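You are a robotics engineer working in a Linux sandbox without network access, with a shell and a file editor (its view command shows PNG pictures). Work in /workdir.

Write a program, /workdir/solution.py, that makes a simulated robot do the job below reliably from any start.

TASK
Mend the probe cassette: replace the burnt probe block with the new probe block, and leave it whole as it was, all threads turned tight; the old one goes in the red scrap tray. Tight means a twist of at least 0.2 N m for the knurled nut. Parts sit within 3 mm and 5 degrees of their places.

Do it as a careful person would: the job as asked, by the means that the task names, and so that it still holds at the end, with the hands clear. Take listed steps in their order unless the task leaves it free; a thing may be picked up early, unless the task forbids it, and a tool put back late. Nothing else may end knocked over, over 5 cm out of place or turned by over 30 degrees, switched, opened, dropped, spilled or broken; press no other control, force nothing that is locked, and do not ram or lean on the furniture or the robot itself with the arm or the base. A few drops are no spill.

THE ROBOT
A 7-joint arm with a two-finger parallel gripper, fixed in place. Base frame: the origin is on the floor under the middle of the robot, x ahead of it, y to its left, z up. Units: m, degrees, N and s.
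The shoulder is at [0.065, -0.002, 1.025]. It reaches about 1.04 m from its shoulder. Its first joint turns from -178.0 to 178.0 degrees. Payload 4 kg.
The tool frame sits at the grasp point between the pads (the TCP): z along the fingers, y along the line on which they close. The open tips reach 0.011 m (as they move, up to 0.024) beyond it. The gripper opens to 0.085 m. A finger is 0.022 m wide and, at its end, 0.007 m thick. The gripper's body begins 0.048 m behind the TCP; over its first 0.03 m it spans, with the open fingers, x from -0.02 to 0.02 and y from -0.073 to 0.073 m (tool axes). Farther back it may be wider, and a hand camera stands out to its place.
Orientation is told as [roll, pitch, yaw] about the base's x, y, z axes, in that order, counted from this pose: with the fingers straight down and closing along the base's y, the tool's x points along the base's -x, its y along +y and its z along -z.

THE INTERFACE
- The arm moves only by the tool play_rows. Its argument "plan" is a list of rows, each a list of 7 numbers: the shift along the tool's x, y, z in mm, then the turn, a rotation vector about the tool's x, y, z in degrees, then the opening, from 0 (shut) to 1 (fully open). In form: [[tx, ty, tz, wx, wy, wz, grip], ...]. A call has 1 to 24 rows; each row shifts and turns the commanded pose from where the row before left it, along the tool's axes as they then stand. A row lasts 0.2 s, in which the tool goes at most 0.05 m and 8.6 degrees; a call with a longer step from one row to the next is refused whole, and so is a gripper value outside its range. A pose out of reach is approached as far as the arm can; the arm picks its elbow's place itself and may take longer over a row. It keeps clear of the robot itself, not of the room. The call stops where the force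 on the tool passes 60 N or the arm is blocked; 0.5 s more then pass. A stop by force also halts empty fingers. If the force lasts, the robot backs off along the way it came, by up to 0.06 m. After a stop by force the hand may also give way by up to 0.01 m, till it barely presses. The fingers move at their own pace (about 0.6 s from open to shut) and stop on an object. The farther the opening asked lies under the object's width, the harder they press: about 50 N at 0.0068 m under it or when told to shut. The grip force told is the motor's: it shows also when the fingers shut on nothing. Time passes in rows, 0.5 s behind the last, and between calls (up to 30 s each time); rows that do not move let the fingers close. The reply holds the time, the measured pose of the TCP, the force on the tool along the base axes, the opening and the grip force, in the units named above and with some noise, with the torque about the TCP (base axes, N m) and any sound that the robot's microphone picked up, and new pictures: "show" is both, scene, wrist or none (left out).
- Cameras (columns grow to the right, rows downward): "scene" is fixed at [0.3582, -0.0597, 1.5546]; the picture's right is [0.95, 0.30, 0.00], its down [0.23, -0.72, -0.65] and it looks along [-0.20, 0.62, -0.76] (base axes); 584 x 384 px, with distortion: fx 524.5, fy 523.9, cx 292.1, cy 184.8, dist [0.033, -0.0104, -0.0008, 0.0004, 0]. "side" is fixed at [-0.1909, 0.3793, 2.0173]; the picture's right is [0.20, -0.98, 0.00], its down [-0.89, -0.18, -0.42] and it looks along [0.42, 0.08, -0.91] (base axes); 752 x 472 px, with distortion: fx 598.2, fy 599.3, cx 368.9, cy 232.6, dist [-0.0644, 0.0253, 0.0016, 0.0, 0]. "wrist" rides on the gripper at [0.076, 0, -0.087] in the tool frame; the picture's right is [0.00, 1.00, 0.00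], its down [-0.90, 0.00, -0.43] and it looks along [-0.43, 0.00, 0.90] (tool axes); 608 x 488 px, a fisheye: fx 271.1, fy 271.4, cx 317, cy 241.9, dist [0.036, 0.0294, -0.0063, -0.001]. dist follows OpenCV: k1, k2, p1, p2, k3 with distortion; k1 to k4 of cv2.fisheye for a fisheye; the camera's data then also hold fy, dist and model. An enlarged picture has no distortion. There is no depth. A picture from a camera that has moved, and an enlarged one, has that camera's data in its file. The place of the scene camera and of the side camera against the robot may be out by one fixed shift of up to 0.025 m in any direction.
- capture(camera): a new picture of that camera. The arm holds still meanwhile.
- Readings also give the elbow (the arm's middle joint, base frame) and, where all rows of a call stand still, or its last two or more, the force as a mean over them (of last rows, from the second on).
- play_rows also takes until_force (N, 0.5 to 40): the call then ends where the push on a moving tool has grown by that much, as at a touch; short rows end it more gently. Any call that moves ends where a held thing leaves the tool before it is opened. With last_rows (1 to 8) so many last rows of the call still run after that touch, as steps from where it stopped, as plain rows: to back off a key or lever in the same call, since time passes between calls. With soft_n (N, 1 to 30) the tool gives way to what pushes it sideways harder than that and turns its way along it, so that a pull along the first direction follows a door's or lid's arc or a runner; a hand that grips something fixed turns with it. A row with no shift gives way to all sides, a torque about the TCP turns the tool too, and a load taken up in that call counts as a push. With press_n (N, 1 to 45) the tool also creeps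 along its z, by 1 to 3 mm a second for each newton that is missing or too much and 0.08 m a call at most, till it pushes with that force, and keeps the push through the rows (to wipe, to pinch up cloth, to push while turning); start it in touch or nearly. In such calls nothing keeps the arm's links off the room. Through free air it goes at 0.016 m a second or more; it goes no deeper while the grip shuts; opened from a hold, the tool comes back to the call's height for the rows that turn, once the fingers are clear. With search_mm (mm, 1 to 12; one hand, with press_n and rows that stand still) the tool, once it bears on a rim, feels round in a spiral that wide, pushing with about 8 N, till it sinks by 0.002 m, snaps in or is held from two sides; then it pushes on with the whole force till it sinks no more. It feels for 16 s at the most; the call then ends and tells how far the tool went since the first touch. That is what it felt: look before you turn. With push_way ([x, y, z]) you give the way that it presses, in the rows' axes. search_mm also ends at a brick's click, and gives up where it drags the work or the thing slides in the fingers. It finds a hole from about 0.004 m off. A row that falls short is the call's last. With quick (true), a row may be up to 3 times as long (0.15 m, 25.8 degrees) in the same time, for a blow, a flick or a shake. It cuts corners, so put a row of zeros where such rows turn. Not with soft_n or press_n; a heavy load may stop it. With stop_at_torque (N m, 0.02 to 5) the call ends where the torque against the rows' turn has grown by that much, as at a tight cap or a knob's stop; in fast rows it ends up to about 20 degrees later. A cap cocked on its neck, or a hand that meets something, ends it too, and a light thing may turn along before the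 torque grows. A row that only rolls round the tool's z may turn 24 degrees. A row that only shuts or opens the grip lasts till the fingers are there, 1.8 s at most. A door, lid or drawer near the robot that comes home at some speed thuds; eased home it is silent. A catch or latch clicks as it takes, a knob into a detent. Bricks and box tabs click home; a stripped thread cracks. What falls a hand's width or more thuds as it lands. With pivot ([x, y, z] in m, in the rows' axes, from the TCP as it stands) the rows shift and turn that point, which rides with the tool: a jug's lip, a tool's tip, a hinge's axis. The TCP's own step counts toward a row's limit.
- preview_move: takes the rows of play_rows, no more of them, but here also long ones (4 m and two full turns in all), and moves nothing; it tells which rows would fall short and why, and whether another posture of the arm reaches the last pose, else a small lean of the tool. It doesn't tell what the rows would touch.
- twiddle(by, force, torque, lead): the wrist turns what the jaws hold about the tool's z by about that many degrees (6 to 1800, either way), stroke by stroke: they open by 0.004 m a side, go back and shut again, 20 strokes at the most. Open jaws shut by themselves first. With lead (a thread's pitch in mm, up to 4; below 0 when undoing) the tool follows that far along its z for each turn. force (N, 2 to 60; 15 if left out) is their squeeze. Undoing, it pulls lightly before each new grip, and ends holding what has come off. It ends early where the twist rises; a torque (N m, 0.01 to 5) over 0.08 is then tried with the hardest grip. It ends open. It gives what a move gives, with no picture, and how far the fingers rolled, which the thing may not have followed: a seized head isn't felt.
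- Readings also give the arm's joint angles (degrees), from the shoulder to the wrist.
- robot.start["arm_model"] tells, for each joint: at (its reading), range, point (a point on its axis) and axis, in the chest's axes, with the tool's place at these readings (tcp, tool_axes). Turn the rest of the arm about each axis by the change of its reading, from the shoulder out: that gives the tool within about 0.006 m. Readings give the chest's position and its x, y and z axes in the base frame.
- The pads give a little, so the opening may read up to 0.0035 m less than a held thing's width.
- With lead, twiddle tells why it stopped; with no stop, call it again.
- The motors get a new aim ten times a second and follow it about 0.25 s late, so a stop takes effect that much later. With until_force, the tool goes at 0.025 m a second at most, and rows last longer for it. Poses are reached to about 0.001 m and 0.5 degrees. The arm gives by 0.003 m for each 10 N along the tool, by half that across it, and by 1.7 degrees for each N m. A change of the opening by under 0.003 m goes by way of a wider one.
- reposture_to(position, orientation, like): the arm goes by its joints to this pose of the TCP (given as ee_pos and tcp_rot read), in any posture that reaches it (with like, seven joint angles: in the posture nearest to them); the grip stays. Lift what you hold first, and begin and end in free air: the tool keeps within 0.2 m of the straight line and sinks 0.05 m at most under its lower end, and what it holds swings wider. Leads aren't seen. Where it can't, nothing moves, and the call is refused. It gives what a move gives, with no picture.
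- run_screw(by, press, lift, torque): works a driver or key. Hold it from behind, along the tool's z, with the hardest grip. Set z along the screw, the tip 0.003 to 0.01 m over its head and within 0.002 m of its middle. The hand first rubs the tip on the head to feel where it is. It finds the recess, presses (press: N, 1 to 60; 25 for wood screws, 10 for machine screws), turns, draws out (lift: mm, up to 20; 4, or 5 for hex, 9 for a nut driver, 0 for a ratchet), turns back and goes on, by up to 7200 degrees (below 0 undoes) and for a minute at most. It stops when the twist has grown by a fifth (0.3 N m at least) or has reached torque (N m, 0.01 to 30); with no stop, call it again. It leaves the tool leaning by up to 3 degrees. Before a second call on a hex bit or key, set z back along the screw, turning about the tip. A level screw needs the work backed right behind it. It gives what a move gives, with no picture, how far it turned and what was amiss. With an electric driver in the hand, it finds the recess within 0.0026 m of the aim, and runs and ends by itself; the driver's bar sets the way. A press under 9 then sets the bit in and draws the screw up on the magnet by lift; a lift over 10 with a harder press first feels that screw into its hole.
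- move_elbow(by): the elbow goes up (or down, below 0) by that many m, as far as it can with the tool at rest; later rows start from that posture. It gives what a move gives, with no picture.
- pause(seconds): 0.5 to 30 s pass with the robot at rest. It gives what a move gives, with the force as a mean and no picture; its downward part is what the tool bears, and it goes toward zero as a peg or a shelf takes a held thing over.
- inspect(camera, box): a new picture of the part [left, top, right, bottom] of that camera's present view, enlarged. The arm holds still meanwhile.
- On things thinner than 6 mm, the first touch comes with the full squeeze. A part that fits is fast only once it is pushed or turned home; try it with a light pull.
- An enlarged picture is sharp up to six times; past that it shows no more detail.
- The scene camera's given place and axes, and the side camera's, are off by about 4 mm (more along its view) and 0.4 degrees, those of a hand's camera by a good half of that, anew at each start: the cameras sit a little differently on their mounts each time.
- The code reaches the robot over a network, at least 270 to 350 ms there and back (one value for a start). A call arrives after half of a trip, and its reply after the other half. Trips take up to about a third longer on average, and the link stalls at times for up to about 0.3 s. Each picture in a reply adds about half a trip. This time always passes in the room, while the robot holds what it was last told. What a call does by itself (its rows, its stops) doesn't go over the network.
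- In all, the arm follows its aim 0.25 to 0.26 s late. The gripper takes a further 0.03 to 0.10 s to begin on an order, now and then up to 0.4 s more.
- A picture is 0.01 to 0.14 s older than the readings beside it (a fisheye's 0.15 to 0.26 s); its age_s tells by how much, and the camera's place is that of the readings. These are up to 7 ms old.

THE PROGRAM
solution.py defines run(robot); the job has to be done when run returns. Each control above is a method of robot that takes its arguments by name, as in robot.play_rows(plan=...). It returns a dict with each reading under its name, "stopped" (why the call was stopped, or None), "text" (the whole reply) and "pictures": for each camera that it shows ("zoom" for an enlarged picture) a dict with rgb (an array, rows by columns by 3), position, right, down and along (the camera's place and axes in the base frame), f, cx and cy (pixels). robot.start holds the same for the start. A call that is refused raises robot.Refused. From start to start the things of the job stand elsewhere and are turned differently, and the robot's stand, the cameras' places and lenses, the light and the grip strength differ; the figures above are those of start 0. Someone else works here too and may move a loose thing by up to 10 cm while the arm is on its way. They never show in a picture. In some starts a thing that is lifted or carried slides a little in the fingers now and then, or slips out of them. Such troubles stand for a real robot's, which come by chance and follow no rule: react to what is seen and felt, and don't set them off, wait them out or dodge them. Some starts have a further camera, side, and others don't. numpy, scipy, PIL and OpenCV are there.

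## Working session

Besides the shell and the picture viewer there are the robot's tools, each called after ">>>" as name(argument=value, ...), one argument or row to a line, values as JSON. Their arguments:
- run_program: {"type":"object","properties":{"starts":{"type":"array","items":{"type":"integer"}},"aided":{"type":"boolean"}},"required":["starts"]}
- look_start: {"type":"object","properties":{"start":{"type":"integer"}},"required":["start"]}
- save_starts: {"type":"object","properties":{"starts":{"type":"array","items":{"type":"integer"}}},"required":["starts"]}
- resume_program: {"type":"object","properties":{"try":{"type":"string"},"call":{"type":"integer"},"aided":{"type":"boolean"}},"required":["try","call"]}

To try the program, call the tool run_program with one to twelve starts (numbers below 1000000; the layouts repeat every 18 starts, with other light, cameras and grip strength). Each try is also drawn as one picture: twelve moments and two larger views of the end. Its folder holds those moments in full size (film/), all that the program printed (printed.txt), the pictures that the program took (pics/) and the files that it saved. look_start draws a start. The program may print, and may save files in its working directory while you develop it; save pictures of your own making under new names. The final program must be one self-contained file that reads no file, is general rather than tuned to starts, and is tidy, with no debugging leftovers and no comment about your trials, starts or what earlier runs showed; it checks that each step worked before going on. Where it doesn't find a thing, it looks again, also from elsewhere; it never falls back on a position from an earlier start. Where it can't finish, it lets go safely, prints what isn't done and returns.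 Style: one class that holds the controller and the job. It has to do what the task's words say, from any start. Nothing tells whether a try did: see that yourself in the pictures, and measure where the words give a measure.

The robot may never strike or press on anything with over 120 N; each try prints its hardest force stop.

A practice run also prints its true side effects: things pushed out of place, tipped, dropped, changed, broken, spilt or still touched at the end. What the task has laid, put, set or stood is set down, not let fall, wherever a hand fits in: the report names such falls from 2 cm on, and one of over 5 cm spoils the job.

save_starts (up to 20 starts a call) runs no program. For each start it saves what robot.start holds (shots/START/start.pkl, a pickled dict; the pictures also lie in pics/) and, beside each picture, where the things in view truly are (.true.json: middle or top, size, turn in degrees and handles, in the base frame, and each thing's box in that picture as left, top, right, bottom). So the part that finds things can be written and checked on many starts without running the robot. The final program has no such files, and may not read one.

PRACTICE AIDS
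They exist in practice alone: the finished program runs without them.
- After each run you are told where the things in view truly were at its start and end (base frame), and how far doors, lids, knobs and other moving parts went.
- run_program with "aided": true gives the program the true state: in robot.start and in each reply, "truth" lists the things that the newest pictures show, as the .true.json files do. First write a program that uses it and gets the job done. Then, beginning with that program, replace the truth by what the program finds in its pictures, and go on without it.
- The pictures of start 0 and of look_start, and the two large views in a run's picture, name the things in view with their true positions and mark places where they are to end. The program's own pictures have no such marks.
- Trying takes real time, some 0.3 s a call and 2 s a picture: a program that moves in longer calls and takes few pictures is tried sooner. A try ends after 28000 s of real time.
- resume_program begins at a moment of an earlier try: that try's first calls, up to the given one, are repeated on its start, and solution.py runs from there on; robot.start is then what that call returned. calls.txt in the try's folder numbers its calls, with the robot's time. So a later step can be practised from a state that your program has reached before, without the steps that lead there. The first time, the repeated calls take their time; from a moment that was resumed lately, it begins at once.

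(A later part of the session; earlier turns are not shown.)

```bash
cd /workdir/dev; sed -n 1,420p p2.py
```

```text
# ---------------------------------------------------------------- the things of the job

SEAT, SCRAP, ASIDE = "in its place", "in the scrap tray", "aside"
UPRIGHT, ON_SIDE, ON_END, INVERTED = RESTS = [
    pose(turn=turn) for turn in ((0, 0, 0), (0, -90, 0), (90, 0, 0), (180, 0, 0))]
FIXED = 0.01
FREE, HELD = (3, 3, 3, 6, 6, 4), (3, 1, 3, 1, 6, 1)
LEVEL, FLAT = (3, 3, 3, FIXED, FIXED, 4), (3, 3, FIXED, FIXED, FIXED, 4)
SUNK = (FIXED, 1, 3, FIXED, FIXED, 4)


def grips_of(sides, height, bites, leans):
    """Ways to hold a part: across each (bearing, width) of sides, at that height. A bite tells how far
    the tips reach past that point, and how far their middle stands beside it."""
    return [Record(width=width * MM, cost=rank * 0.6 + abs(lean) / 200, floor=MM,
                   tool=hand_pose((0, 0, height * MM), heading) @ pose(turn=(0, lean, 0))
                   @ pose((beside * MM, 0, past * MM - tip_reach(width * MM))))
            for (heading, width), (rank, (past, beside)), lean in itertools.product(sides, enumerate(bites), leans)]


def thing(name, body, colour, period=180, seat=(0, 0), clear=0, grips=(), tilts=()):
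    """A thing of the job. period is its symmetry in degrees; seat is its x and z in the cassette, and
    clear the height from which it is free of it; tilts are the turns by which it may lie after a
    fall. at is its pose while that is known and it is at rest, last the latest pose known."""
    return Record(name=name, body=body, colour=colour, period=period, grips=grips, at=None, last=None,
                  seat=pose((seat[0] * MM, 0, seat[1] * MM)), rise=(clear - seat[1] + 4) * MM,
                  attitudes=[UPRIGHT] + [pose(turn=tilt) for tilt in tilts], small=body.radius < 0.05)


def block_at(name, x):
    grips = grips_of([(0, 32), (180, 32), (90, 20), (-90, 20)], 17, [(7, 0), (4, 0), (1, 0)], range(-180, 180, 10))
    tilts = [turn for angle in (25, 60, 90) for turn in ((angle, 0, 0), (0, angle, 0))]
    return thing(name, BLOCK, "pale", 180, (x, BLOCK_SEAT), POCKET_RIM, grips, tilts)


def nut_at(x):
    bites = [(8, 0), (4, 0), (1, 0), (-1, 4.5), (-1, -4.5)]
    grips = grips_of([(heading, 25.1) for heading in range(0, 360, 30)], 12.5, bites, range(-180, 180, 10))
    tilts = [(0, angle, 0) for angle in (22, 47, 68, 90, 120, 150, 180)]
    return thing("knurled nut", NUT, "warm", 30, (x, THREAD_START), STUD_TIP, grips, tilts)


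def plate_at(name, body, colour, width, z, bite, overturned=()):
    grips = grips_of([(0, width), (180, width)], 4, [(bite, 0), (bite - 2, 0)], (0, -10, 10))
    tilts = [(angle, 0, 0) for angle in (10, 20, 32, 45, 60, 75, *overturned)]
    return thing(name, body, colour, 180, (0, z), STUD_TIP, grips, tilts)


def rest_of(T):
    """The resting attitude that is nearest to this pose."""
    return max(RESTS, key=lambda rest: rest[2, :3] @ T[2, :3])


def resting(body, attitude, centre, level):
    """The body in this attitude, standing on the level, with its centre over the given point."""
    T = pose(centre - apply(attitude, body.centre)) @ attitude
    return raised(T, level - heights(body, T).min())


def twins(part, T):
    """The poses in which the part looks the same."""
    return [T @ flat((0, 0, 0), yaw) for yaw in range(0, 360, part.period)]


class Mender:
    """The controller and the job."""

    CELL, CELLS = 4 * MM, 300
    SWING = 240
    NUT_WIDTH, NUT_OPEN = 25.1 * MM, 36 * MM
    TIGHT, LEAST_TIGHT = 0.36, 0.25

    def __init__(self, robot):
        self.robot = robot
        self.held = self.hold = self.across = None
        self.note(robot.start)
        self.order = STROKE
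        arm = robot.start["arm_model"]
        joints, tcp = np.array(arm["point"]), np.array(arm["tcp"])
        self.shoulder = robot.start["chest position"] + joints[1] @ np.array(robot.start["chest axes"])
        self.arm_length = np.linalg.norm(joints[3] - joints[1]) + np.linalg.norm(joints[5] - joints[3])
        self.hand_length = np.linalg.norm(tcp - joints[5])
        self.lens = view_of(robot.start["pictures"]["wrist"])
        self.mount, self.cast = inverse(self.tool) @ self.lens.T, bench_tint(self.lens)
        self.bench = self.ground = self.clutter = self.corner = None

        self.base = thing("cassette", BASE, "pale")
        self.tray = thing("scrap tray", TRAY, "red", 90)
        self.new = block_at("new probe block", 0)
        self.blocks = [block_at("old probe block", x) for x in POCKETS]
        self.retainer = plate_at("retainer plate", RETAINER, "dark", 44, RETAINER_SEAT, 2.5)
        self.guide = plate_at("guide plate", GUIDE, "warm", 52, GUIDE_SEAT, 2.2, (90, 160, 180))
        self.nuts = [nut_at(x) for x in STUDS]
        self.things = [self.base, self.tray, self.new, *self.blocks, self.retainer, self.guide, *self.nuts]
        self.burnt = None

    # ------------------------------------------------------------ the job

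    def work(self):
        first, second = self.nuts
        steps = [("find the cassette, the new block and the tray", self.survey),
                 ("take the first nut off", lambda: self.bring(first, ASIDE)),
                 ("take the second nut off", lambda: self.bring(second, ASIDE)),
                 ("take the guide plate off", lambda: self.bring(self.guide, ASIDE)),
                 ("take the retainer plate off", lambda: self.bring(self.retainer, ASIDE)),
                 ("tell the burnt block", self.examine_cassette),
                 ("put the burnt block in the tray", lambda: self.bring(self.burnt, SCRAP)),
                 ("seat the new block", lambda: self.bring(self.new, SEAT)),
                 ("put the retainer plate back", lambda: self.bring(self.retainer, SEAT)),
                 ("put the guide plate back", lambda: self.bring(self.guide, SEAT)),
                 ("tighten the first nut", lambda: self.fasten(first)),
                 ("tighten the second nut", lambda: self.fasten(second)),
                 ("check the whole", self.final_check)]
        try:
            while steps:
                steps[0][1]()
                print("done:", steps.pop(0)[0])
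        except (RuntimeError, self.robot.Refused) as trouble:
            print(f"Stopped: {trouble}. Not done: {'; '.join(name for name, _ in steps)}.")
        try:
            self.stand_clear()
        except (RuntimeError, self.robot.Refused) as trouble:
            print(f"The hand could not be cleared: {trouble}.")

    def survey(self):
        self.find_cassette()
        self.calibrate()
        for part in (*self.blocks, self.retainer, self.guide, *self.nuts):
            part.at = part.last = self.base.at @ part.seat
        for nut in self.nuts:
            nut.at = raised(nut.at, (NUT_SEAT - THREAD_START) * MM)
        self.corner = self.base.at[:3, 3] - np.array([1, 1, 0]) * self.CELL * self.CELLS / 2
        self.ground = np.zeros((self.CELLS, self.CELLS), np.int8)
        self.seek(self.tray)
        self.seek(self.new)

    def examine_cassette(self):
        """Measures the opened cassette again and tells which of its blocks is burnt."""
        along = min(twins(self.base, self.base.at), key=lambda T: abs(self.twist(hand_pose(T[:3, 3], bearing(T[:, 0])))))
        centre = apply(self.base.at, BASE.centre)
        for turn in (0, 90, -90):
            self.go(self.viewpoint(centre, 0.12, bearing(along[:, 0]) + turn))
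            view = self.look(centre, 0.115)
            fit = fit_edges(view, BASE, self.base.at, self.in_sight(self.base), FLAT)
            lights = [crown_light(view, fit.at @ block.seat) for block in self.blocks]
            if fit.support > 0.6 and min(lights) < 0.6 * np.median(lights):
                self.base.at = fit.at
                for block in self.blocks:
                    block.at = block.last = fit.at @ block.seat
                self.burnt = self.blocks[int(np.argmin(lights))]
                self.burnt.name, self.new.seat = "burnt probe block", self.burnt.seat
                return
        raise RuntimeError("no block of the cassette looks burnt")

    def fasten(self, nut):
        for _ in range(4):
            self.bring(nut, SEAT)
            if self.screw_down(nut) and 0 < self.on_stud(nut) < NUT_SEAT + 2:
                return
        raise RuntimeError("a nut does not turn tight")

    def final_check(self):
        self.go(self.viewpoint(apply(self.base.at, WHOLE.centre), 0.16, self.home(self.base.at) + 45))
        if not all(self.measure(part) and self.lies(part, SEAT) for part in (self.guide, *self.nuts)):
            raise RuntimeError("the cassette does not look whole")
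        self.seek(self.tray)
        self.measure(self.burnt)
        self.bring(self.burnt, SCRAP)

    def stand_clear(self):
        """Sets down whatever is held and lifts the open hand away."""
        if self.held:
            self.lower(self.tool[2, 3] - self.bench, 4 * MM)
            self.held = None
            self.set_fingers(self.opening + 0.012)
        if self.bench is not None:
            self.move(raised(self.over(self.tool), 0.02))
        self.set_fingers(STROKE)

    # ------------------------------------------------------------ moving

    def note(self, reply):
        """Takes in a reply's readings, and notices when the held part has gone."""
        self.reading, self.opening, self.settled = reply, reply["gripper_width"], False
        self.tool = np.eye(4)
        self.tool[:3, :3] = Rotation.from_euler("xyz", reply["tcp_rot"], degrees=True).as_matrix() * [-1, 1, -1]
        self.tool[:3, 3] = reply["ee_pos"]
        if self.held and self.opening < self.order + 3 * MM:
            print(f"the {self.held.name} slipped out of the fingers")
            self.held.last, self.held = self.tool @ self.hold, None

    def play(self, steps, rest=0, **options):
        """Plays steps (a shift in mm and a turn each), then still rows. Tells whether all of them ran."""
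        grip = float(np.clip(self.order / STROKE, 0, 1))
        plan = [[*map(float, step), grip] for step in [*steps, *np.zeros((rest, 6))]]
        for first in range(0, len(plan), 24):
            self.note(self.robot.play_rows(plan=plan[first:first + 24], **options))
            if self.reading["stopped"]:
                return False
        return True

    def set_fingers(self, opening):
        self.order = opening
        self.play([], rest=1)

    def home(self, T):
        """The heading at which the last joint stands in the middle of its range."""
        return bearing(self.shoulder - T[:3, 3])

    def twist(self, T):
        """About what the last joint reads with the tool at this pose."""
        return wrap(heading_and_lean(T)[0] - self.home(T))

    def stretch(self, T):
        """How far the wrist would be from the shoulder, less the arm's length."""
        return np.linalg.norm(T[:3, 3] - T[:3, 2] * self.hand_length - self.shoulder) - self.arm_length

    def reaches(self, T):
        return -0.42 < self.stretch(T) < -0.006 and abs(self.twist(T)) < 155

    def path(self, goals, step):
        """Poses along straight lines from the measured pose, turning the way that the last joint allows."""
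        here, poses = self.tool, []
        joint = self.reading["joint angles"][-1]
        twist = joint + wrap(self.twist(here) - joint)
        for goal in goals:
            (heading, lean), end_lean = heading_and_lean(here), heading_and_lean(goal)[1]
            turn = self.twist(goal) - twist + wrap(self.home(goal) - self.home(here))
            start, way = here[:3, 3], goal[:3, 3] - here[:3, 3]
            count = int(max(np.linalg.norm(way) / step, (abs(turn) + np.linalg.norm(end_lean - lean)) / 8)) + 1
            poses += [hand_pose(start + way * share, heading + turn * share, lean + (end_lean - lean) * share)
                      for share in np.arange(1, count + 1) / count]
            here, twist = goal, self.twist(goal)
        return poses

    def move(self, *goals, step=0.035, **options):
        poses = self.path(goals, step)
        steps = [inverse(here) @ there for here, there in zip([self.tool] + poses, poses)]
        return self.play([[*step[:3, 3] / MM, *turn_of(step)] for step in steps], **options)

    def shift(self, way, step=0.035, **options):
        count = int(np.linalg.norm(way) / step) + 1
        return self.play([[*way @ self.tool[:3, :3] / MM / count, 0, 0, 0]] * count, **options)

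    def lower(self, depth, step, force=4):
        """Goes straight down by depth, or till something is touched."""
        return depth < MM / 2 or self.shift(-UP * depth, step, until_force=force)

    def align(self, goal, within=0.35 * MM):
        """Brings the tool to a nearby pose as exactly as the arm allows."""
        if not close(self.tool, goal, 3 * MM, 1):
            self.move(goal, rest=1)
        for _ in range(4):
            if close(self.tool, goal, within, within * 700):
                break
            error = inverse(self.tool) @ goal
            self.play([0.7 * np.r_[error[:3, 3] / MM, turn_of(error)].clip(-4, 4)])

    def hand_bodies(self, T, opening):
        load = [(self.held.body, T @ self.hold)] if self.held else []
        return [(fingers(opening), T), *load]

    def over(self, T, load=()):
        """The tool pose, lifted so that the hand and its load pass over all that is on the bench."""
        if self.bench is None:
            return T
        top = max([self.bench + STUD_TIP * MM] + [heights(*body).max() for body in self.standing()])
        bodies = [*self.hand_bodies(T, self.NUT_WIDTH), (WRIST, T), *load]
        return raised(T, max(0, top + 0.01 - min(heights(*body).min() for body in bodies)))

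    def travel(self, goal):
        """Goes up, across and down to a pose. Tells whether the hand got there with its load."""
        load = self.held
        path = [self.over(self.tool), self.over(goal), goal]
        distance, angle = apart(self.tool, goal)
        if distance > 3 * MM or angle > 1:
            self.move(*[T for T, before in zip(path, [self.tool] + path) if max(apart(T, before)) > 1e-4], rest=2)
        return self.held is load and apart(self.tool, goal)[0] < 0.01

    def headroom(self, T, things):
        """How far the tool must rise from this pose to keep the hand and its load over the bench, over
        the shadows of these things, and over what is unknown."""
        body, load = self.held.body, T @ self.hold
        unknown = np.clip(4 * self.clutter[self.cell_of(apply(load, body.frame))].max(), 0, 0.06)
        lift = self.bench + unknown - heights(body, load).min()
        for outline, foot, _ in shadows([*self.hand_bodies(T, self.opening), (WRIST, T)], 0):
            lift = max([lift, self.bench - foot] + [top - foot for other, _, top in things if top - foot > lift
                                                    and cv2.intersectConvexConvex(outline, other)[0] > 0])
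        return max(0, lift + 4 * MM)

    def carry(self, goal):
        """Takes the held part to over a pose, low over all that stands on the way, so that it cannot
        fall far; to or from the cassette's middle it goes square across. Tells whether it got there."""
        ends, goals = (self.tool, goal), [goal]
        places = [apply(inverse(self.base.at), (T @ self.hold)[:3, 3]) for T in ends]
        for end, here, there in zip(ends, places, places[::-1]):
            if np.hypot(*here[:2]) < 0.045 < np.hypot(*there[:2]):
                goals.insert(0, pose(self.base.at[:3, 1] * np.copysign(0.07, there[1])) @ end)
        low, things = min(self.tool[2, 3], goal[2, 3]), list(shadows(self.standing(), 5 * MM))
        poses = [raised(T, low - T[2, 3]) for T in (self.tool, *self.path(goals, 0.008))]
        lifts = maximum_filter1d([self.headroom(T, things) for T in poses], 3)
        path = [raised(T, lift) for T, lift in zip(poses, lifts)]
        self.move(*path, raised(goal, max(0, path[-1][2, 3] - goal[2, 3])), step=0.015, rest=2)
        return bool(self.held) and np.linalg.norm((self.tool - goal)[:2, 3]) < 0.01

    def go(self, goal):
        """Travels with the fingers wide open, in another posture of the arm if need be."""
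        if not self.held and self.order != STROKE:
            self.move(self.over(self.tool))
            self.order = STROKE
        if self.travel(goal):
            return
        self.shift(UP * 0.03)
        rotation = Rotation.from_matrix(goal[:3, :3] * [-1, 1, -1]).as_euler("xyz", degrees=True)
        self.note(self.robot.reposture_to(position=raised(goal, 0.03)[:3, 3].tolist(), orientation=rotation.tolist()))
        if not self.travel(goal):
            raise RuntimeError("the arm does not get to its goal")

    def viewpoint(self, target, depth, heading, lean=0, aside=0.0):
        """A tool pose from which the hand camera sees the target past the fingers, depth beyond the
        TCP. The hand leans outward as far as the arm's reach needs it."""
        ahead = self.mount[0, 3] - (depth - self.mount[2, 3]) * np.tan(np.radians(10))
        T = hand_pose(target, heading) @ pose(turn=(0, lean, 0)) @ pose((-ahead, -aside, -depth))
        axis = np.cross(target - self.shoulder, UP)
        for _ in range(12):
            if self.stretch(T) < -0.02:
                break
            T = turned(T, target, 4 * axis / np.linalg.norm(axis))
        return T

    # ------------------------------------------------------------ seeing

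    def picture(self, call, **arguments):
        if not self.settled:
            self.play([], rest=3)
            self.settled = True
        view = view_of(*call(camera="wrist", **arguments)["pictures"].values())
        view.tool, view.T = self.tool, self.tool @ self.mount
        return view

    def capture(self):
        return self.picture(self.robot.capture)

    def look(self, centre, half):
        """An enlarged picture of all within half of the centre."""
        self.lens.T = self.tool @ self.mount
        size = np.array(self.lens.rgb.shape[1::-1])
        reach = np.clip(np.arctan2(half, np.linalg.norm(centre - self.lens.T[:3, 3])) * self.lens.K[0, 0], 30, 200)
        middle = project(self.lens, centre)[0].clip(reach + 1, size - reach - 2)
        return self.picture(self.robot.inspect, box=[int(v) for v in (*middle - reach, *middle + reach)])

    def standing(self, but=None):
        return [(part.body, part.at) for part in self.things if part.at is not None and part is not but]

    def in_sight(self, but=None):
        """All bodies that may hide something."""
        hand = self.hand_bodies(self.tool, self.opening)
        return self.standing(but) + (hand[:1] if but is self.held else hand)

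    def lookouts(self):
        """Sets of pictures in which to search for the cassette: those of the start, then new ones."""
        yield [view_of(picture) for picture in self.robot.start["pictures"].values()]
        height, facing = self.robot.start["ee_pos"][2], self.home(self.tool) + 180
        for turn in (0, -40, 40, -80, 80, -120, 120):
            place = apply(flat([*self.shoulder[:2], height], facing + turn), (0.45, 0, 0))
            if self.travel(hand_pose(place, facing + turn + 180)):
                yield [self.capture(), view_of(self.robot.capture(camera="scene")["pictures"]["scene"])]

    def sightings(self, views):
        found = [entry for view in views for entry in cassette_sightings(view, bench_tint(view))]
        return [T for misfit, T in sorted(found, key=lambda entry: entry[0])
                if misfit < 0.04 and np.linalg.norm(T[:3, 3] - self.shoulder) < self.arm_length + 0.25]

    def see_whole(self, guess, reach):
        """The closed cassette's pose as the hand camera shows it, and that picture."""
        centre, others = apply(guess, WHOLE.centre), self.in_sight()
        view = self.look(centre, 0.115)
        guesses = [turned(raised(guess, up), centre, (0, 0, yaw)) for yaw in (-3, 0, 3) for up in (-0.008, 0, 0.008)]
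        fits = [fit_edges(view, WHOLE, T, others, FREE) for T in slide_to_edges(view, WHOLE, guesses, others, reach)[:4]]
        best = max((fit for fit in fits if fit.support > 0.6), key=lambda fit: fit.support, default=None)
        return best and best.at, view

    def find_cassette(self):
        for views in self.lookouts():
            for guess in self.sightings(views)[:2]:
                centre = apply(guess, LID.centre)
                if not self.travel(self.viewpoint(centre, max(0.23, self.tool[2, 3] - centre[2]), self.home(guess))):
                    continue
                view = self.capture()
                self.cast = bench_tint(view)
                for closer in self.sightings([view])[:2]:
                    found = self.see_whole(closer, 0.02)[0]
                    if found is not None:
                        self.base.at = flat(found[:3, 3], bearing(found[:, 0]))
                        return
        raise RuntimeError("the cassette is not to be seen")

    def calibrate(self):
        """Sees the cassette from several sides, and so finds both its pose and the camera's on the hand."""
        start, self.base.at = self.base.at, None
        centre, home, seen = apply(start, LID.centre), self.home(start), []
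        for turn, depth, lean, aside in ((-90, 0.11, 20, 0.03), (-90, 0.12, -20, -0.03), (0, 0.11, 0, 0),
                                         (90, 0.17, 0, 0.04), (90, 0.11, 20, -0.03), (90, 0.12, -20, 0)):
            self.go(self.viewpoint(centre, depth, home + turn, lean, aside))
            found, view = self.see_whole(start, 0.03)
            if found is not None:
                seen.append((view.tool, apply(inverse(view.T) @ found, WHOLE.corners)))
        if len(seen) < 4:
            raise RuntimeError("the cassette cannot be measured")

        def unknowns(x):
            return self.mount @ pose(x[:3] * MM, x[3:6]), start @ flat(x[6:9] * MM, x[9])

        def misfit(x):
            mount, cassette = unknowns(x)
            pairs = [(apply(inverse(tool @ mount) @ cassette, WHOLE.corners), points) for tool, points in seen]
            angles = [(a[:, :2] / a[:, 2:] - b[:, :2] / b[:, 2:]).ravel() for a, b in pairs]
            return np.r_[np.concatenate(angles) / 0.002, x[:3] / 3, x[3:6] / 0.5]
```

```bash
cd /workdir/dev; sed -n 420,720p p2.py
```

```text
            return np.r_[np.concatenate(angles) / 0.002, x[:3] / 3, x[3:6] / 0.5]

        self.mount, self.base.at = unknowns(least_squares(misfit, np.zeros(10), loss="soft_l1").x)
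        self.bench = self.base.at[2, 3]

    def leeway(self, view, T):
        """How far a pose that was found in one picture may be out along the line of sight."""
        return 0.017 * np.linalg.norm(T[:3, 3] - view.T[:3, 3])

    def recognise(self, view, part, guesses, reach, spread=FREE, axes=np.eye(4), tries=4, check=None):
        """The part's fit to the picture, found from these guesses; None if it is not there."""
        others, mask = self.in_sight(part), colours(view, self.cast)[part.colour]
        fits = [fit_edges(view, part.body, guess, others, spread, axes)
                for guess in slide_to_edges(view, part.body, guesses, others, reach)[:tries]]
        for fit in sorted(fits, key=lambda fit: -fit.merit):
            if (fit.support > 0.62 and heights(part.body, fit.at).min() > self.bench - 2 * self.leeway(view, fit.at)
                    and fit.support > 0.82 - 0.4 * colour_share(view, mask, part.body, fit.at, others)
                    and (not check or check(view, part, fit.at))):
                return fit
        return None

    def credible(self, view, part, T):
        """Whether most of the part would be in sight at this pose, and nothing else stands there."""
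        shown, whole = (len(visible_edges(view, part.body, T, others)[0]) for others in (self.in_sight(part), []))
        taken = any(gap_between(part.body, T, body, B) < -self.leeway(view, T)
                    or (body is part.body and apart(T, B)[0] < 0.01) for body, B in self.standing(part))
        burnt = part is self.new and tilt_of(T) < 25 and crown_light(view, T) < 0.4
        framed = in_picture(view, project(view, apply(T, part.body.corners))).mean()
        return framed > 0.8 and shown > 0.6 * whole and not taken and not burnt

    def keep(self, view, part, fit):
        """Notes where a part was seen: exactly level, and on its stud or on its floor, if that suits
        the picture too."""
        body, found = part.body, fit.at
        if abs(found[2, 2]) < 0.7:
            found = max(twins(part, found), key=lambda T: T[2, :2].max())
        elif part.last is not None:
            found = min(twins(part, found), key=lambda T: apart(T, part.last)[1])
        rest, centre, seat = rest_of(found), apply(found, body.centre), self.base.at @ part.seat
        attitude = flat((0, 0, 0), bearing((found @ inverse(rest))[:, 0])) @ rest
        level, spread = pose(centre - apply(attitude, body.centre)) @ attitude, LEVEL
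        sight, to_seat = sight_line(view, centre), (seat - level)[:3, 3] * (1, 1, 0)
        seated = np.linalg.norm(to_seat) < 4 * MM
        floor = seat[2, 3] if seated else self.bench + TRAY_FLOOR * MM * self.in_tray(part, found)
        gap = heights(body, level).min() - floor
        if seated and body is NUT:
            level, spread = pose(sight * (to_seat @ sight) / (sight @ sight - 0.97)) @ level, SUNK
        elif -2 < gap / self.leeway(view, level) < 1:
            level, spread = pose(-gap * sight) @ level, FLAT
        if apart(level, found)[1] < 8:
            exact = fit_edges(view, body, level, self.in_sight(part), spread, flat(centre, bearing(sight)), NARROW)
            found = exact.at if exact.support > fit.support - 0.15 else found
        part.at = part.last = found

    def measure(self, part):
        """Looks at a part where it is believed to be. If it is not there, its place is unknown."""
        if part.at is None:
            return False
        centre, radius = apply(part.at, part.body.centre), part.body.radius
        view = self.look(centre, 1.2 * radius + 0.015)
        guesses = [turned(part.at, centre, (0, 0, yaw)) for yaw in np.arange(-15, 16, 3)]
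        fit, part.at = self.recognise(view, part, guesses, 0.5 * radius + 0.004), None
        if fit:
            self.keep(view, part, fit)
        return bool(fit)

    def stations(self, part):
        """Viewpoints for a search: over where the part was last, then round about the cassette."""
        offsets = [(0, 0), (-0.2, 0), (0.2, 0), (0, 0), (-0.35, 0), (0.35, 0), (-0.2, 0), (0.2, 0)]
        targets = [apply(self.base.at, (x, y, 0)) for x, y in offsets]
        if part.last is not None:
            targets[:0] = [np.array([*part.last[:2, 3], self.bench])] * 3
        views = [self.viewpoint(target, 0.24, self.home(flat(target)) + turn)
                 for target, turn in zip(targets, itertools.cycle((0, 90, -90)))]
        return filter(self.reaches, views)

    def leads(self, view, part):
        """Places on the bench where a patch of the part's colour and size shows, the likeliest first."""
        masks, body = colours(view, self.cast), part.body
        alike = [(other.body, other.at) for other in self.things if other.at is not None and other.colour == part.colour]
        known = cv2.dilate(np.uint8(cover(view, alike + self.hand_bodies(self.tool, self.opening))), np.ones((5, 5)))
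        bare = cv2.medianBlur(np.uint8(masks["bench"] | cover(view, self.standing())), 5) > 0
        mask = masks[part.colour] & (known == 0) & enclosed(bare, body.radius / (view.T[2, 3] - self.bench) * view.K[0, 0])
        footprint, places = np.prod(np.ptp(body.corners, axis=0)[:2]), []
        for outline in blobs(cv2.morphologyEx(np.uint8(mask), cv2.MORPH_OPEN, np.ones((3, 3))), 20):
            points = on_level(view, outline, self.bench + body.centre[2])
            middle = np.array([*cv2.minAreaRect(points[:, :2].astype(np.float32))[0], points[0, 2]])
            if (0.2 < cv2.contourArea(points[:, :2].astype(np.float32)) / footprint < 4
                    and np.linalg.norm(middle - view.T[:3, 3]) < 1.7 * (view.T[2, 3] - self.bench)):
                places.append(middle)
        near = (self.base.at if part.last is None else part.last)[:3, 3]
        return sorted(places, key=lambda place: np.linalg.norm(place - near))[:4]

    def identify(self, part, place, reach):
        """Looks closely about a place for the part, lying in any way that it can."""
        body, levels, guesses = part.body, [0], []
        view = self.look(place, 1.1 * body.radius + reach)
        if self.near_cassette(place, reach + 0.02) and part is not self.tray:
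            levels += [BLOCK_SEAT, 32, NUT_SEAT]
        for attitude, level in itertools.product(part.attitudes[:1 if part.last is None else None], levels):
            yaws = np.arange(0, part.period if abs(attitude[2, 2]) > 0.99 else 360, 10 if part.small else 3)
            if not part.small and (level or attitude is not UPRIGHT):
                yaws = yaws[np.abs(wrap(yaws - bearing(part.last[:, 0]), 180)) < 14]
            floor = self.bench + level * MM
            centre = on_level(view, project(view, place), apply(resting(body, attitude, place, floor), body.centre)[2])[0]
            guesses += [resting(body, flat((0, 0, 0), yaw) @ attitude, centre, floor) for yaw in yaws]
        fit = self.recognise(view, part, guesses, reach, tries=24, check=self.credible)
        if fit:
            self.keep(view, part, fit)
        return bool(fit)

    def confirm(self, part):
        """Measures a part that was seen from afar again, from nearby."""
        centre, depth = apply(part.at, part.body.centre), 0.07 + 0.7 * part.body.radius
        views = [self.viewpoint(centre, depth, self.home(part.at) + turn) for turn in (-90, -45, 0, 45, 90)]
        for view in sorted(filter(self.reaches, views), key=self.strain)[:2]:
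            believed = part.at
            self.go(self.over(view))
            if self.measure(part):
                self.chart(self.capture())
                return True
            part.at = believed
        return False

    def seek(self, part):
        """Finds a part whose place is unknown, from one viewpoint after another."""
        last = part.last
        for station in self.stations(part):
            part.at = None
            self.go(station)
            view = self.capture()
            self.chart(view)
            places = [(place, 0.4 * part.body.radius + 0.008) for place in self.leads(view, part)]
            if last is not None:
                places.append((np.array([*apply(last, part.body.centre)[:2], self.bench + 0.025]), 0.04))
            for place, reach in places:
                self.go(station)
                if self.identify(part, place, reach) and self.confirm(part):
                    return
                part.at, part.last = None, last
        raise RuntimeError(f"the {part.name} is not to be found")

    # ------------------------------------------------------------ the chart of the bench

    def cell_of(self, points):
        cells = np.rint((points - self.corner)[..., :2] / self.CELL).astype(int).clip(0, self.CELLS - 1)
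        return cells[..., 0], cells[..., 1]

    def cell_places(self, stride=1):
        index = np.arange(0, self.CELLS, stride)
        return self.corner + np.stack(np.meshgrid(index, index, [0], indexing="ij"), -1)[:, :, 0] * self.CELL

    def chart(self, view):
        """Notes where bare bench shows (1) and where something unknown does (-1)."""
        places, eye = self.cell_places(), view.T[:3, 3]
        pixels = project(view, places).reshape(self.CELLS, self.CELLS, 2)
        known = cv2.dilate(np.uint8(cover(view, self.in_sight())), np.ones((7, 7)))
        bare = cv2.medianBlur(np.uint8(colours(view, self.cast)["bench"]), 5)
        seen = (in_picture(view, pixels) & (sample(known, pixels) == 0)
                & (np.linalg.norm(pixels - view.K[:2, 2], axis=2) < 0.46 * view.rgb.shape[1])
                & (np.linalg.norm(places - eye, axis=2) < 1.7 * (eye[2] - self.bench)))
        self.ground[seen] = np.where(sample(bare, pixels) > 0.5, 1, -1)[seen]
        self.ground[self.footprints()] = 0
        inner, outer = (cv2.distanceTransform(np.uint8(mask), cv2.DIST_L2, 5) for mask in (self.ground < 0, self.ground >= 0))
        self.clutter = (inner - outer) * self.CELL

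    def footprints(self, but=None):
        mask = np.zeros(self.ground.shape, np.uint8)
        for body, T in self.standing(but):
            cells = np.stack(self.cell_of(apply(T, body.corners))[::-1], 1).astype(np.int32)
            cv2.fillConvexPoly(mask, cv2.convexHull(cells), 1)
        return mask > 0

    def free_places(self, part, attitude):
        """Poses on bare bench where the part can be set down with room around it, each with its cost.
        A part that is yet to be righted gets a new, wide place, and lies across the arm's way."""
        body, upright = part.body, attitude is UPRIGHT
        places = self.cell_places(4 if upright else 8).reshape(-1, 3)
        room = cv2.distanceTransform(np.uint8((self.ground > 0) & ~self.footprints(part)), cv2.DIST_L2, 5) * self.CELL
        if part.small:
            yaws, room = range(0, 360, 30), room[self.cell_of(places)] - body.radius
        else:
            yaws = [bearing(self.base.at[:, 0])]
            outline = apply(flat((0, 0, 0), yaws[0]), body.frame[::3])
            room = room[self.cell_of(places[:, None] + outline)].min(1)
        way, out = (np.linalg.norm((places - point)[:, :2], axis=1) for point in (part.last[:3, 3], self.shoulder))
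        cost = way + 4 * (0.045 - room).clip(0) + 2 * (out - self.arm_length + 0.14).clip(0) + 2 * (0.4 - out).clip(0)
        if not upright:
            cost += (way < 0.04) + 3 * (0.08 - room).clip(0)
        elif self.near_cassette(part.last[:3, 3], 0.01) and body is NUT:
            cost += np.abs(apply(inverse(self.base.at), places)[:, 1])
        best = [i for i in np.argsort(cost) if room[i] > 0.02][:24]
        goals = [(cost[i] * 20, resting(body, flat((0, 0, 0), yaw) @ attitude, places[i], self.bench))
                 for i in best for yaw in yaws]
        return [(cost, T) for cost, T in goals if abs(flat((0, 0, 0), self.home(T))[:, 0] @ T[:, 2]) < 0.55]

    def near_cassette(self, point, distance):
        return gap_to(apply(inverse(self.base.at), [(*point[:2], self.bench)]), BASE) < distance

    # ------------------------------------------------------------ planning

    def strain(self, T):
        """What speaks against a tool pose: lean, twist, stretch, and the hand over unknown things,
        which are taken to rise steeply from their borders."""
        corners = apply(T, np.vstack([WRIST.corners, fingers(0.05).corners]))
        intrusion = (2 * self.clutter[self.cell_of(corners)] - corners[:, 2] + self.bench).max()
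        return ((180 - tilt_of(T)) / 10 + (self.twist(T) / 120) ** 2
                + max(0, self.stretch(T) + 0.035) * 100 + max(0, intrusion + 0.04) * 100)

    def opening_for(self, part, at, grip):
        """How wide the fingers can open round the part at this pose; None if the hand does not fit."""
        T = at @ grip.tool
        if not (self.reaches(T) and self.reaches(raised(self.over(T, [(part.body, at)]), 0.01))):
            return None
        if min(heights(body, T).min() for body in (fingers(grip.width), WRIST)) < self.bench + grip.floor:
            return None
        near = [(body, B) for body, B in self.standing(part)
                if np.linalg.norm(apply(B, body.centre) - T[:3, 3]) < body.radius + 0.15]
        for opening in (grip.width + 0.014, grip.width + 0.008):
            if all(gap_between(hand, T, *other) > 1.2 * MM
                   for hand in (fingers(opening), fingers(grip.width), WRIST) for other in near):
                return opening
        return None

    def aims(self, part, where):
        """Sets of (cost, pose) to which the part may be taken, each with the lean allowed there: first
        those that end the errand, then places on the bench, from which it can be gripped anew."""
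        if where == SEAT:
            seat = self.base.at @ part.seat
            yield SEAT, 21, [(0, T) for T in (twins(part, seat) if part.small else [seat])]
        if where == SCRAP and self.tray.at is not None:
            yield SCRAP, 35, [(np.hypot(x, y) / 15, self.tray.at @ flat(np.array([x, y, TRAY_FLOOR]) * MM, yaw))
                              for x, y in itertools.product((0, -20, 20), repeat=2) for yaw in range(0, 360, 30)]
        for attitude in RESTS if part.small else [UPRIGHT]:
            yield ASIDE, 61, self.free_places(part, attitude)

    def best_aim(self, part, grip, lean, goals):
        if goals and 180 - tilt_of(goals[0][1] @ grip.tool) < lean:
            goals = [(cost, T) for cost, T in goals if self.reaches(T @ grip.tool)]
            for _, goal in sorted(goals, key=lambda entry: entry[0] + self.strain(entry[1] @ grip.tool))[:30]:
                opening = self.opening_for(part, goal, grip)
                if opening:
                    return goal, opening
        return None

    def choose_grip(self, part, where):
        """The best grip with which the part can be both taken and brought on its way, and the opening
        for it; None if there is none."""
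        steep = 5 if self.on_stud(part) else 61
        grips = [grip for grip in part.grips
                 if 180 - tilt_of(part.at @ grip.tool) < steep and abs((part.at @ grip.tool)[2, 1]) < 0.6]
        grips.sort(key=lambda grip: grip.cost + self.strain(part.at @ grip.tool) + 5 * abs((part.at @ grip.tool)[2, 1]))
        openings = functools.lru_cache(None)(lambda index: self.opening_for(part, part.at, grips[index]))
        for _, lean, goals in self.aims(part, where):
            for index, grip in enumerate(grips):
                if goals and 180 - tilt_of(goals[0][1] @ grip.tool) < lean and openings(index):
                    if self.best_aim(part, grip, lean, goals):
                        return grip, openings(index)
        return None

    def choose_drag(self, part):
        """The tool pose at which the shut fingers bear on the part, and the shift that frees it best."""
        def room(way):
            T = pose(way) @ part.at
            return min(0.03, 0.025 - self.clutter[self.cell_of(apply(T, part.body.frame))].max(),
                       *(gap_between(part.body, T, *other) for other in self.standing(part)))

        way = max(np.c_[polygon(0.07, 16), np.zeros(16)], key=lambda way: room(way / 3) + room(way))
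        centre, outward = apply(part.at, part.body.centre), flat((0, 0, 0), self.home(part.at))[:3, 1]
        poses = [hand_pose(centre, heading, lean * outward) @ pose((0, 0, -tip_reach(0)))
                 for heading in range(0, 360, 15) for lean in (0, 15)]
        for T in sorted(poses, key=self.strain) if room(way) > room(0 * way) + 5 * MM else ():
            touch = Record(tool=inverse(part.at) @ T, width=0, floor=0)
            if all(self.opening_for(part, at, touch) for at in (part.at, pose(way) @ part.at)):
                return T, way
        raise RuntimeError(f"the {part.name} cannot be gripped as it lies")

    def choose_goal(self, part, where):
        grip = Record(tool=inverse(self.hold), width=self.opening, floor=-2 * MM)
        for kind, lean, goals in self.aims(part, where):
            aim = self.best_aim(part, grip, lean, goals)
            if aim:
                return kind, *aim
        raise RuntimeError(f"there is no place for the {part.name}")

    def on_stud(self, part):
        """The height in mm at which a nut sits on its stud; 0 if it does not."""
        if part.body is not NUT or part.at is None or tilt_of(part.at) > 8:
            return 0
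        offset = apply(inverse(self.base.at @ part.seat), part.at[:3, 3]) / MM
        height = THREAD_START + offset[2]
        return max(height, NUT_SEAT) if np.hypot(*offset[:2]) < 3 and GUIDE_SEAT - 3 < height < THREAD_START + 3 else 0

    def in_tray(self, part, T):
        if self.tray.at is None or part is self.tray:
            return False
        return np.abs(apply(inverse(self.tray.at) @ T, part.body.corners)[:, :2]).max() < (TRAY_INSIDE / 2 + 3) * MM

    def lies(self, part, where):
        """Whether the part was last seen where it should be."""
        if part.at is None:
```

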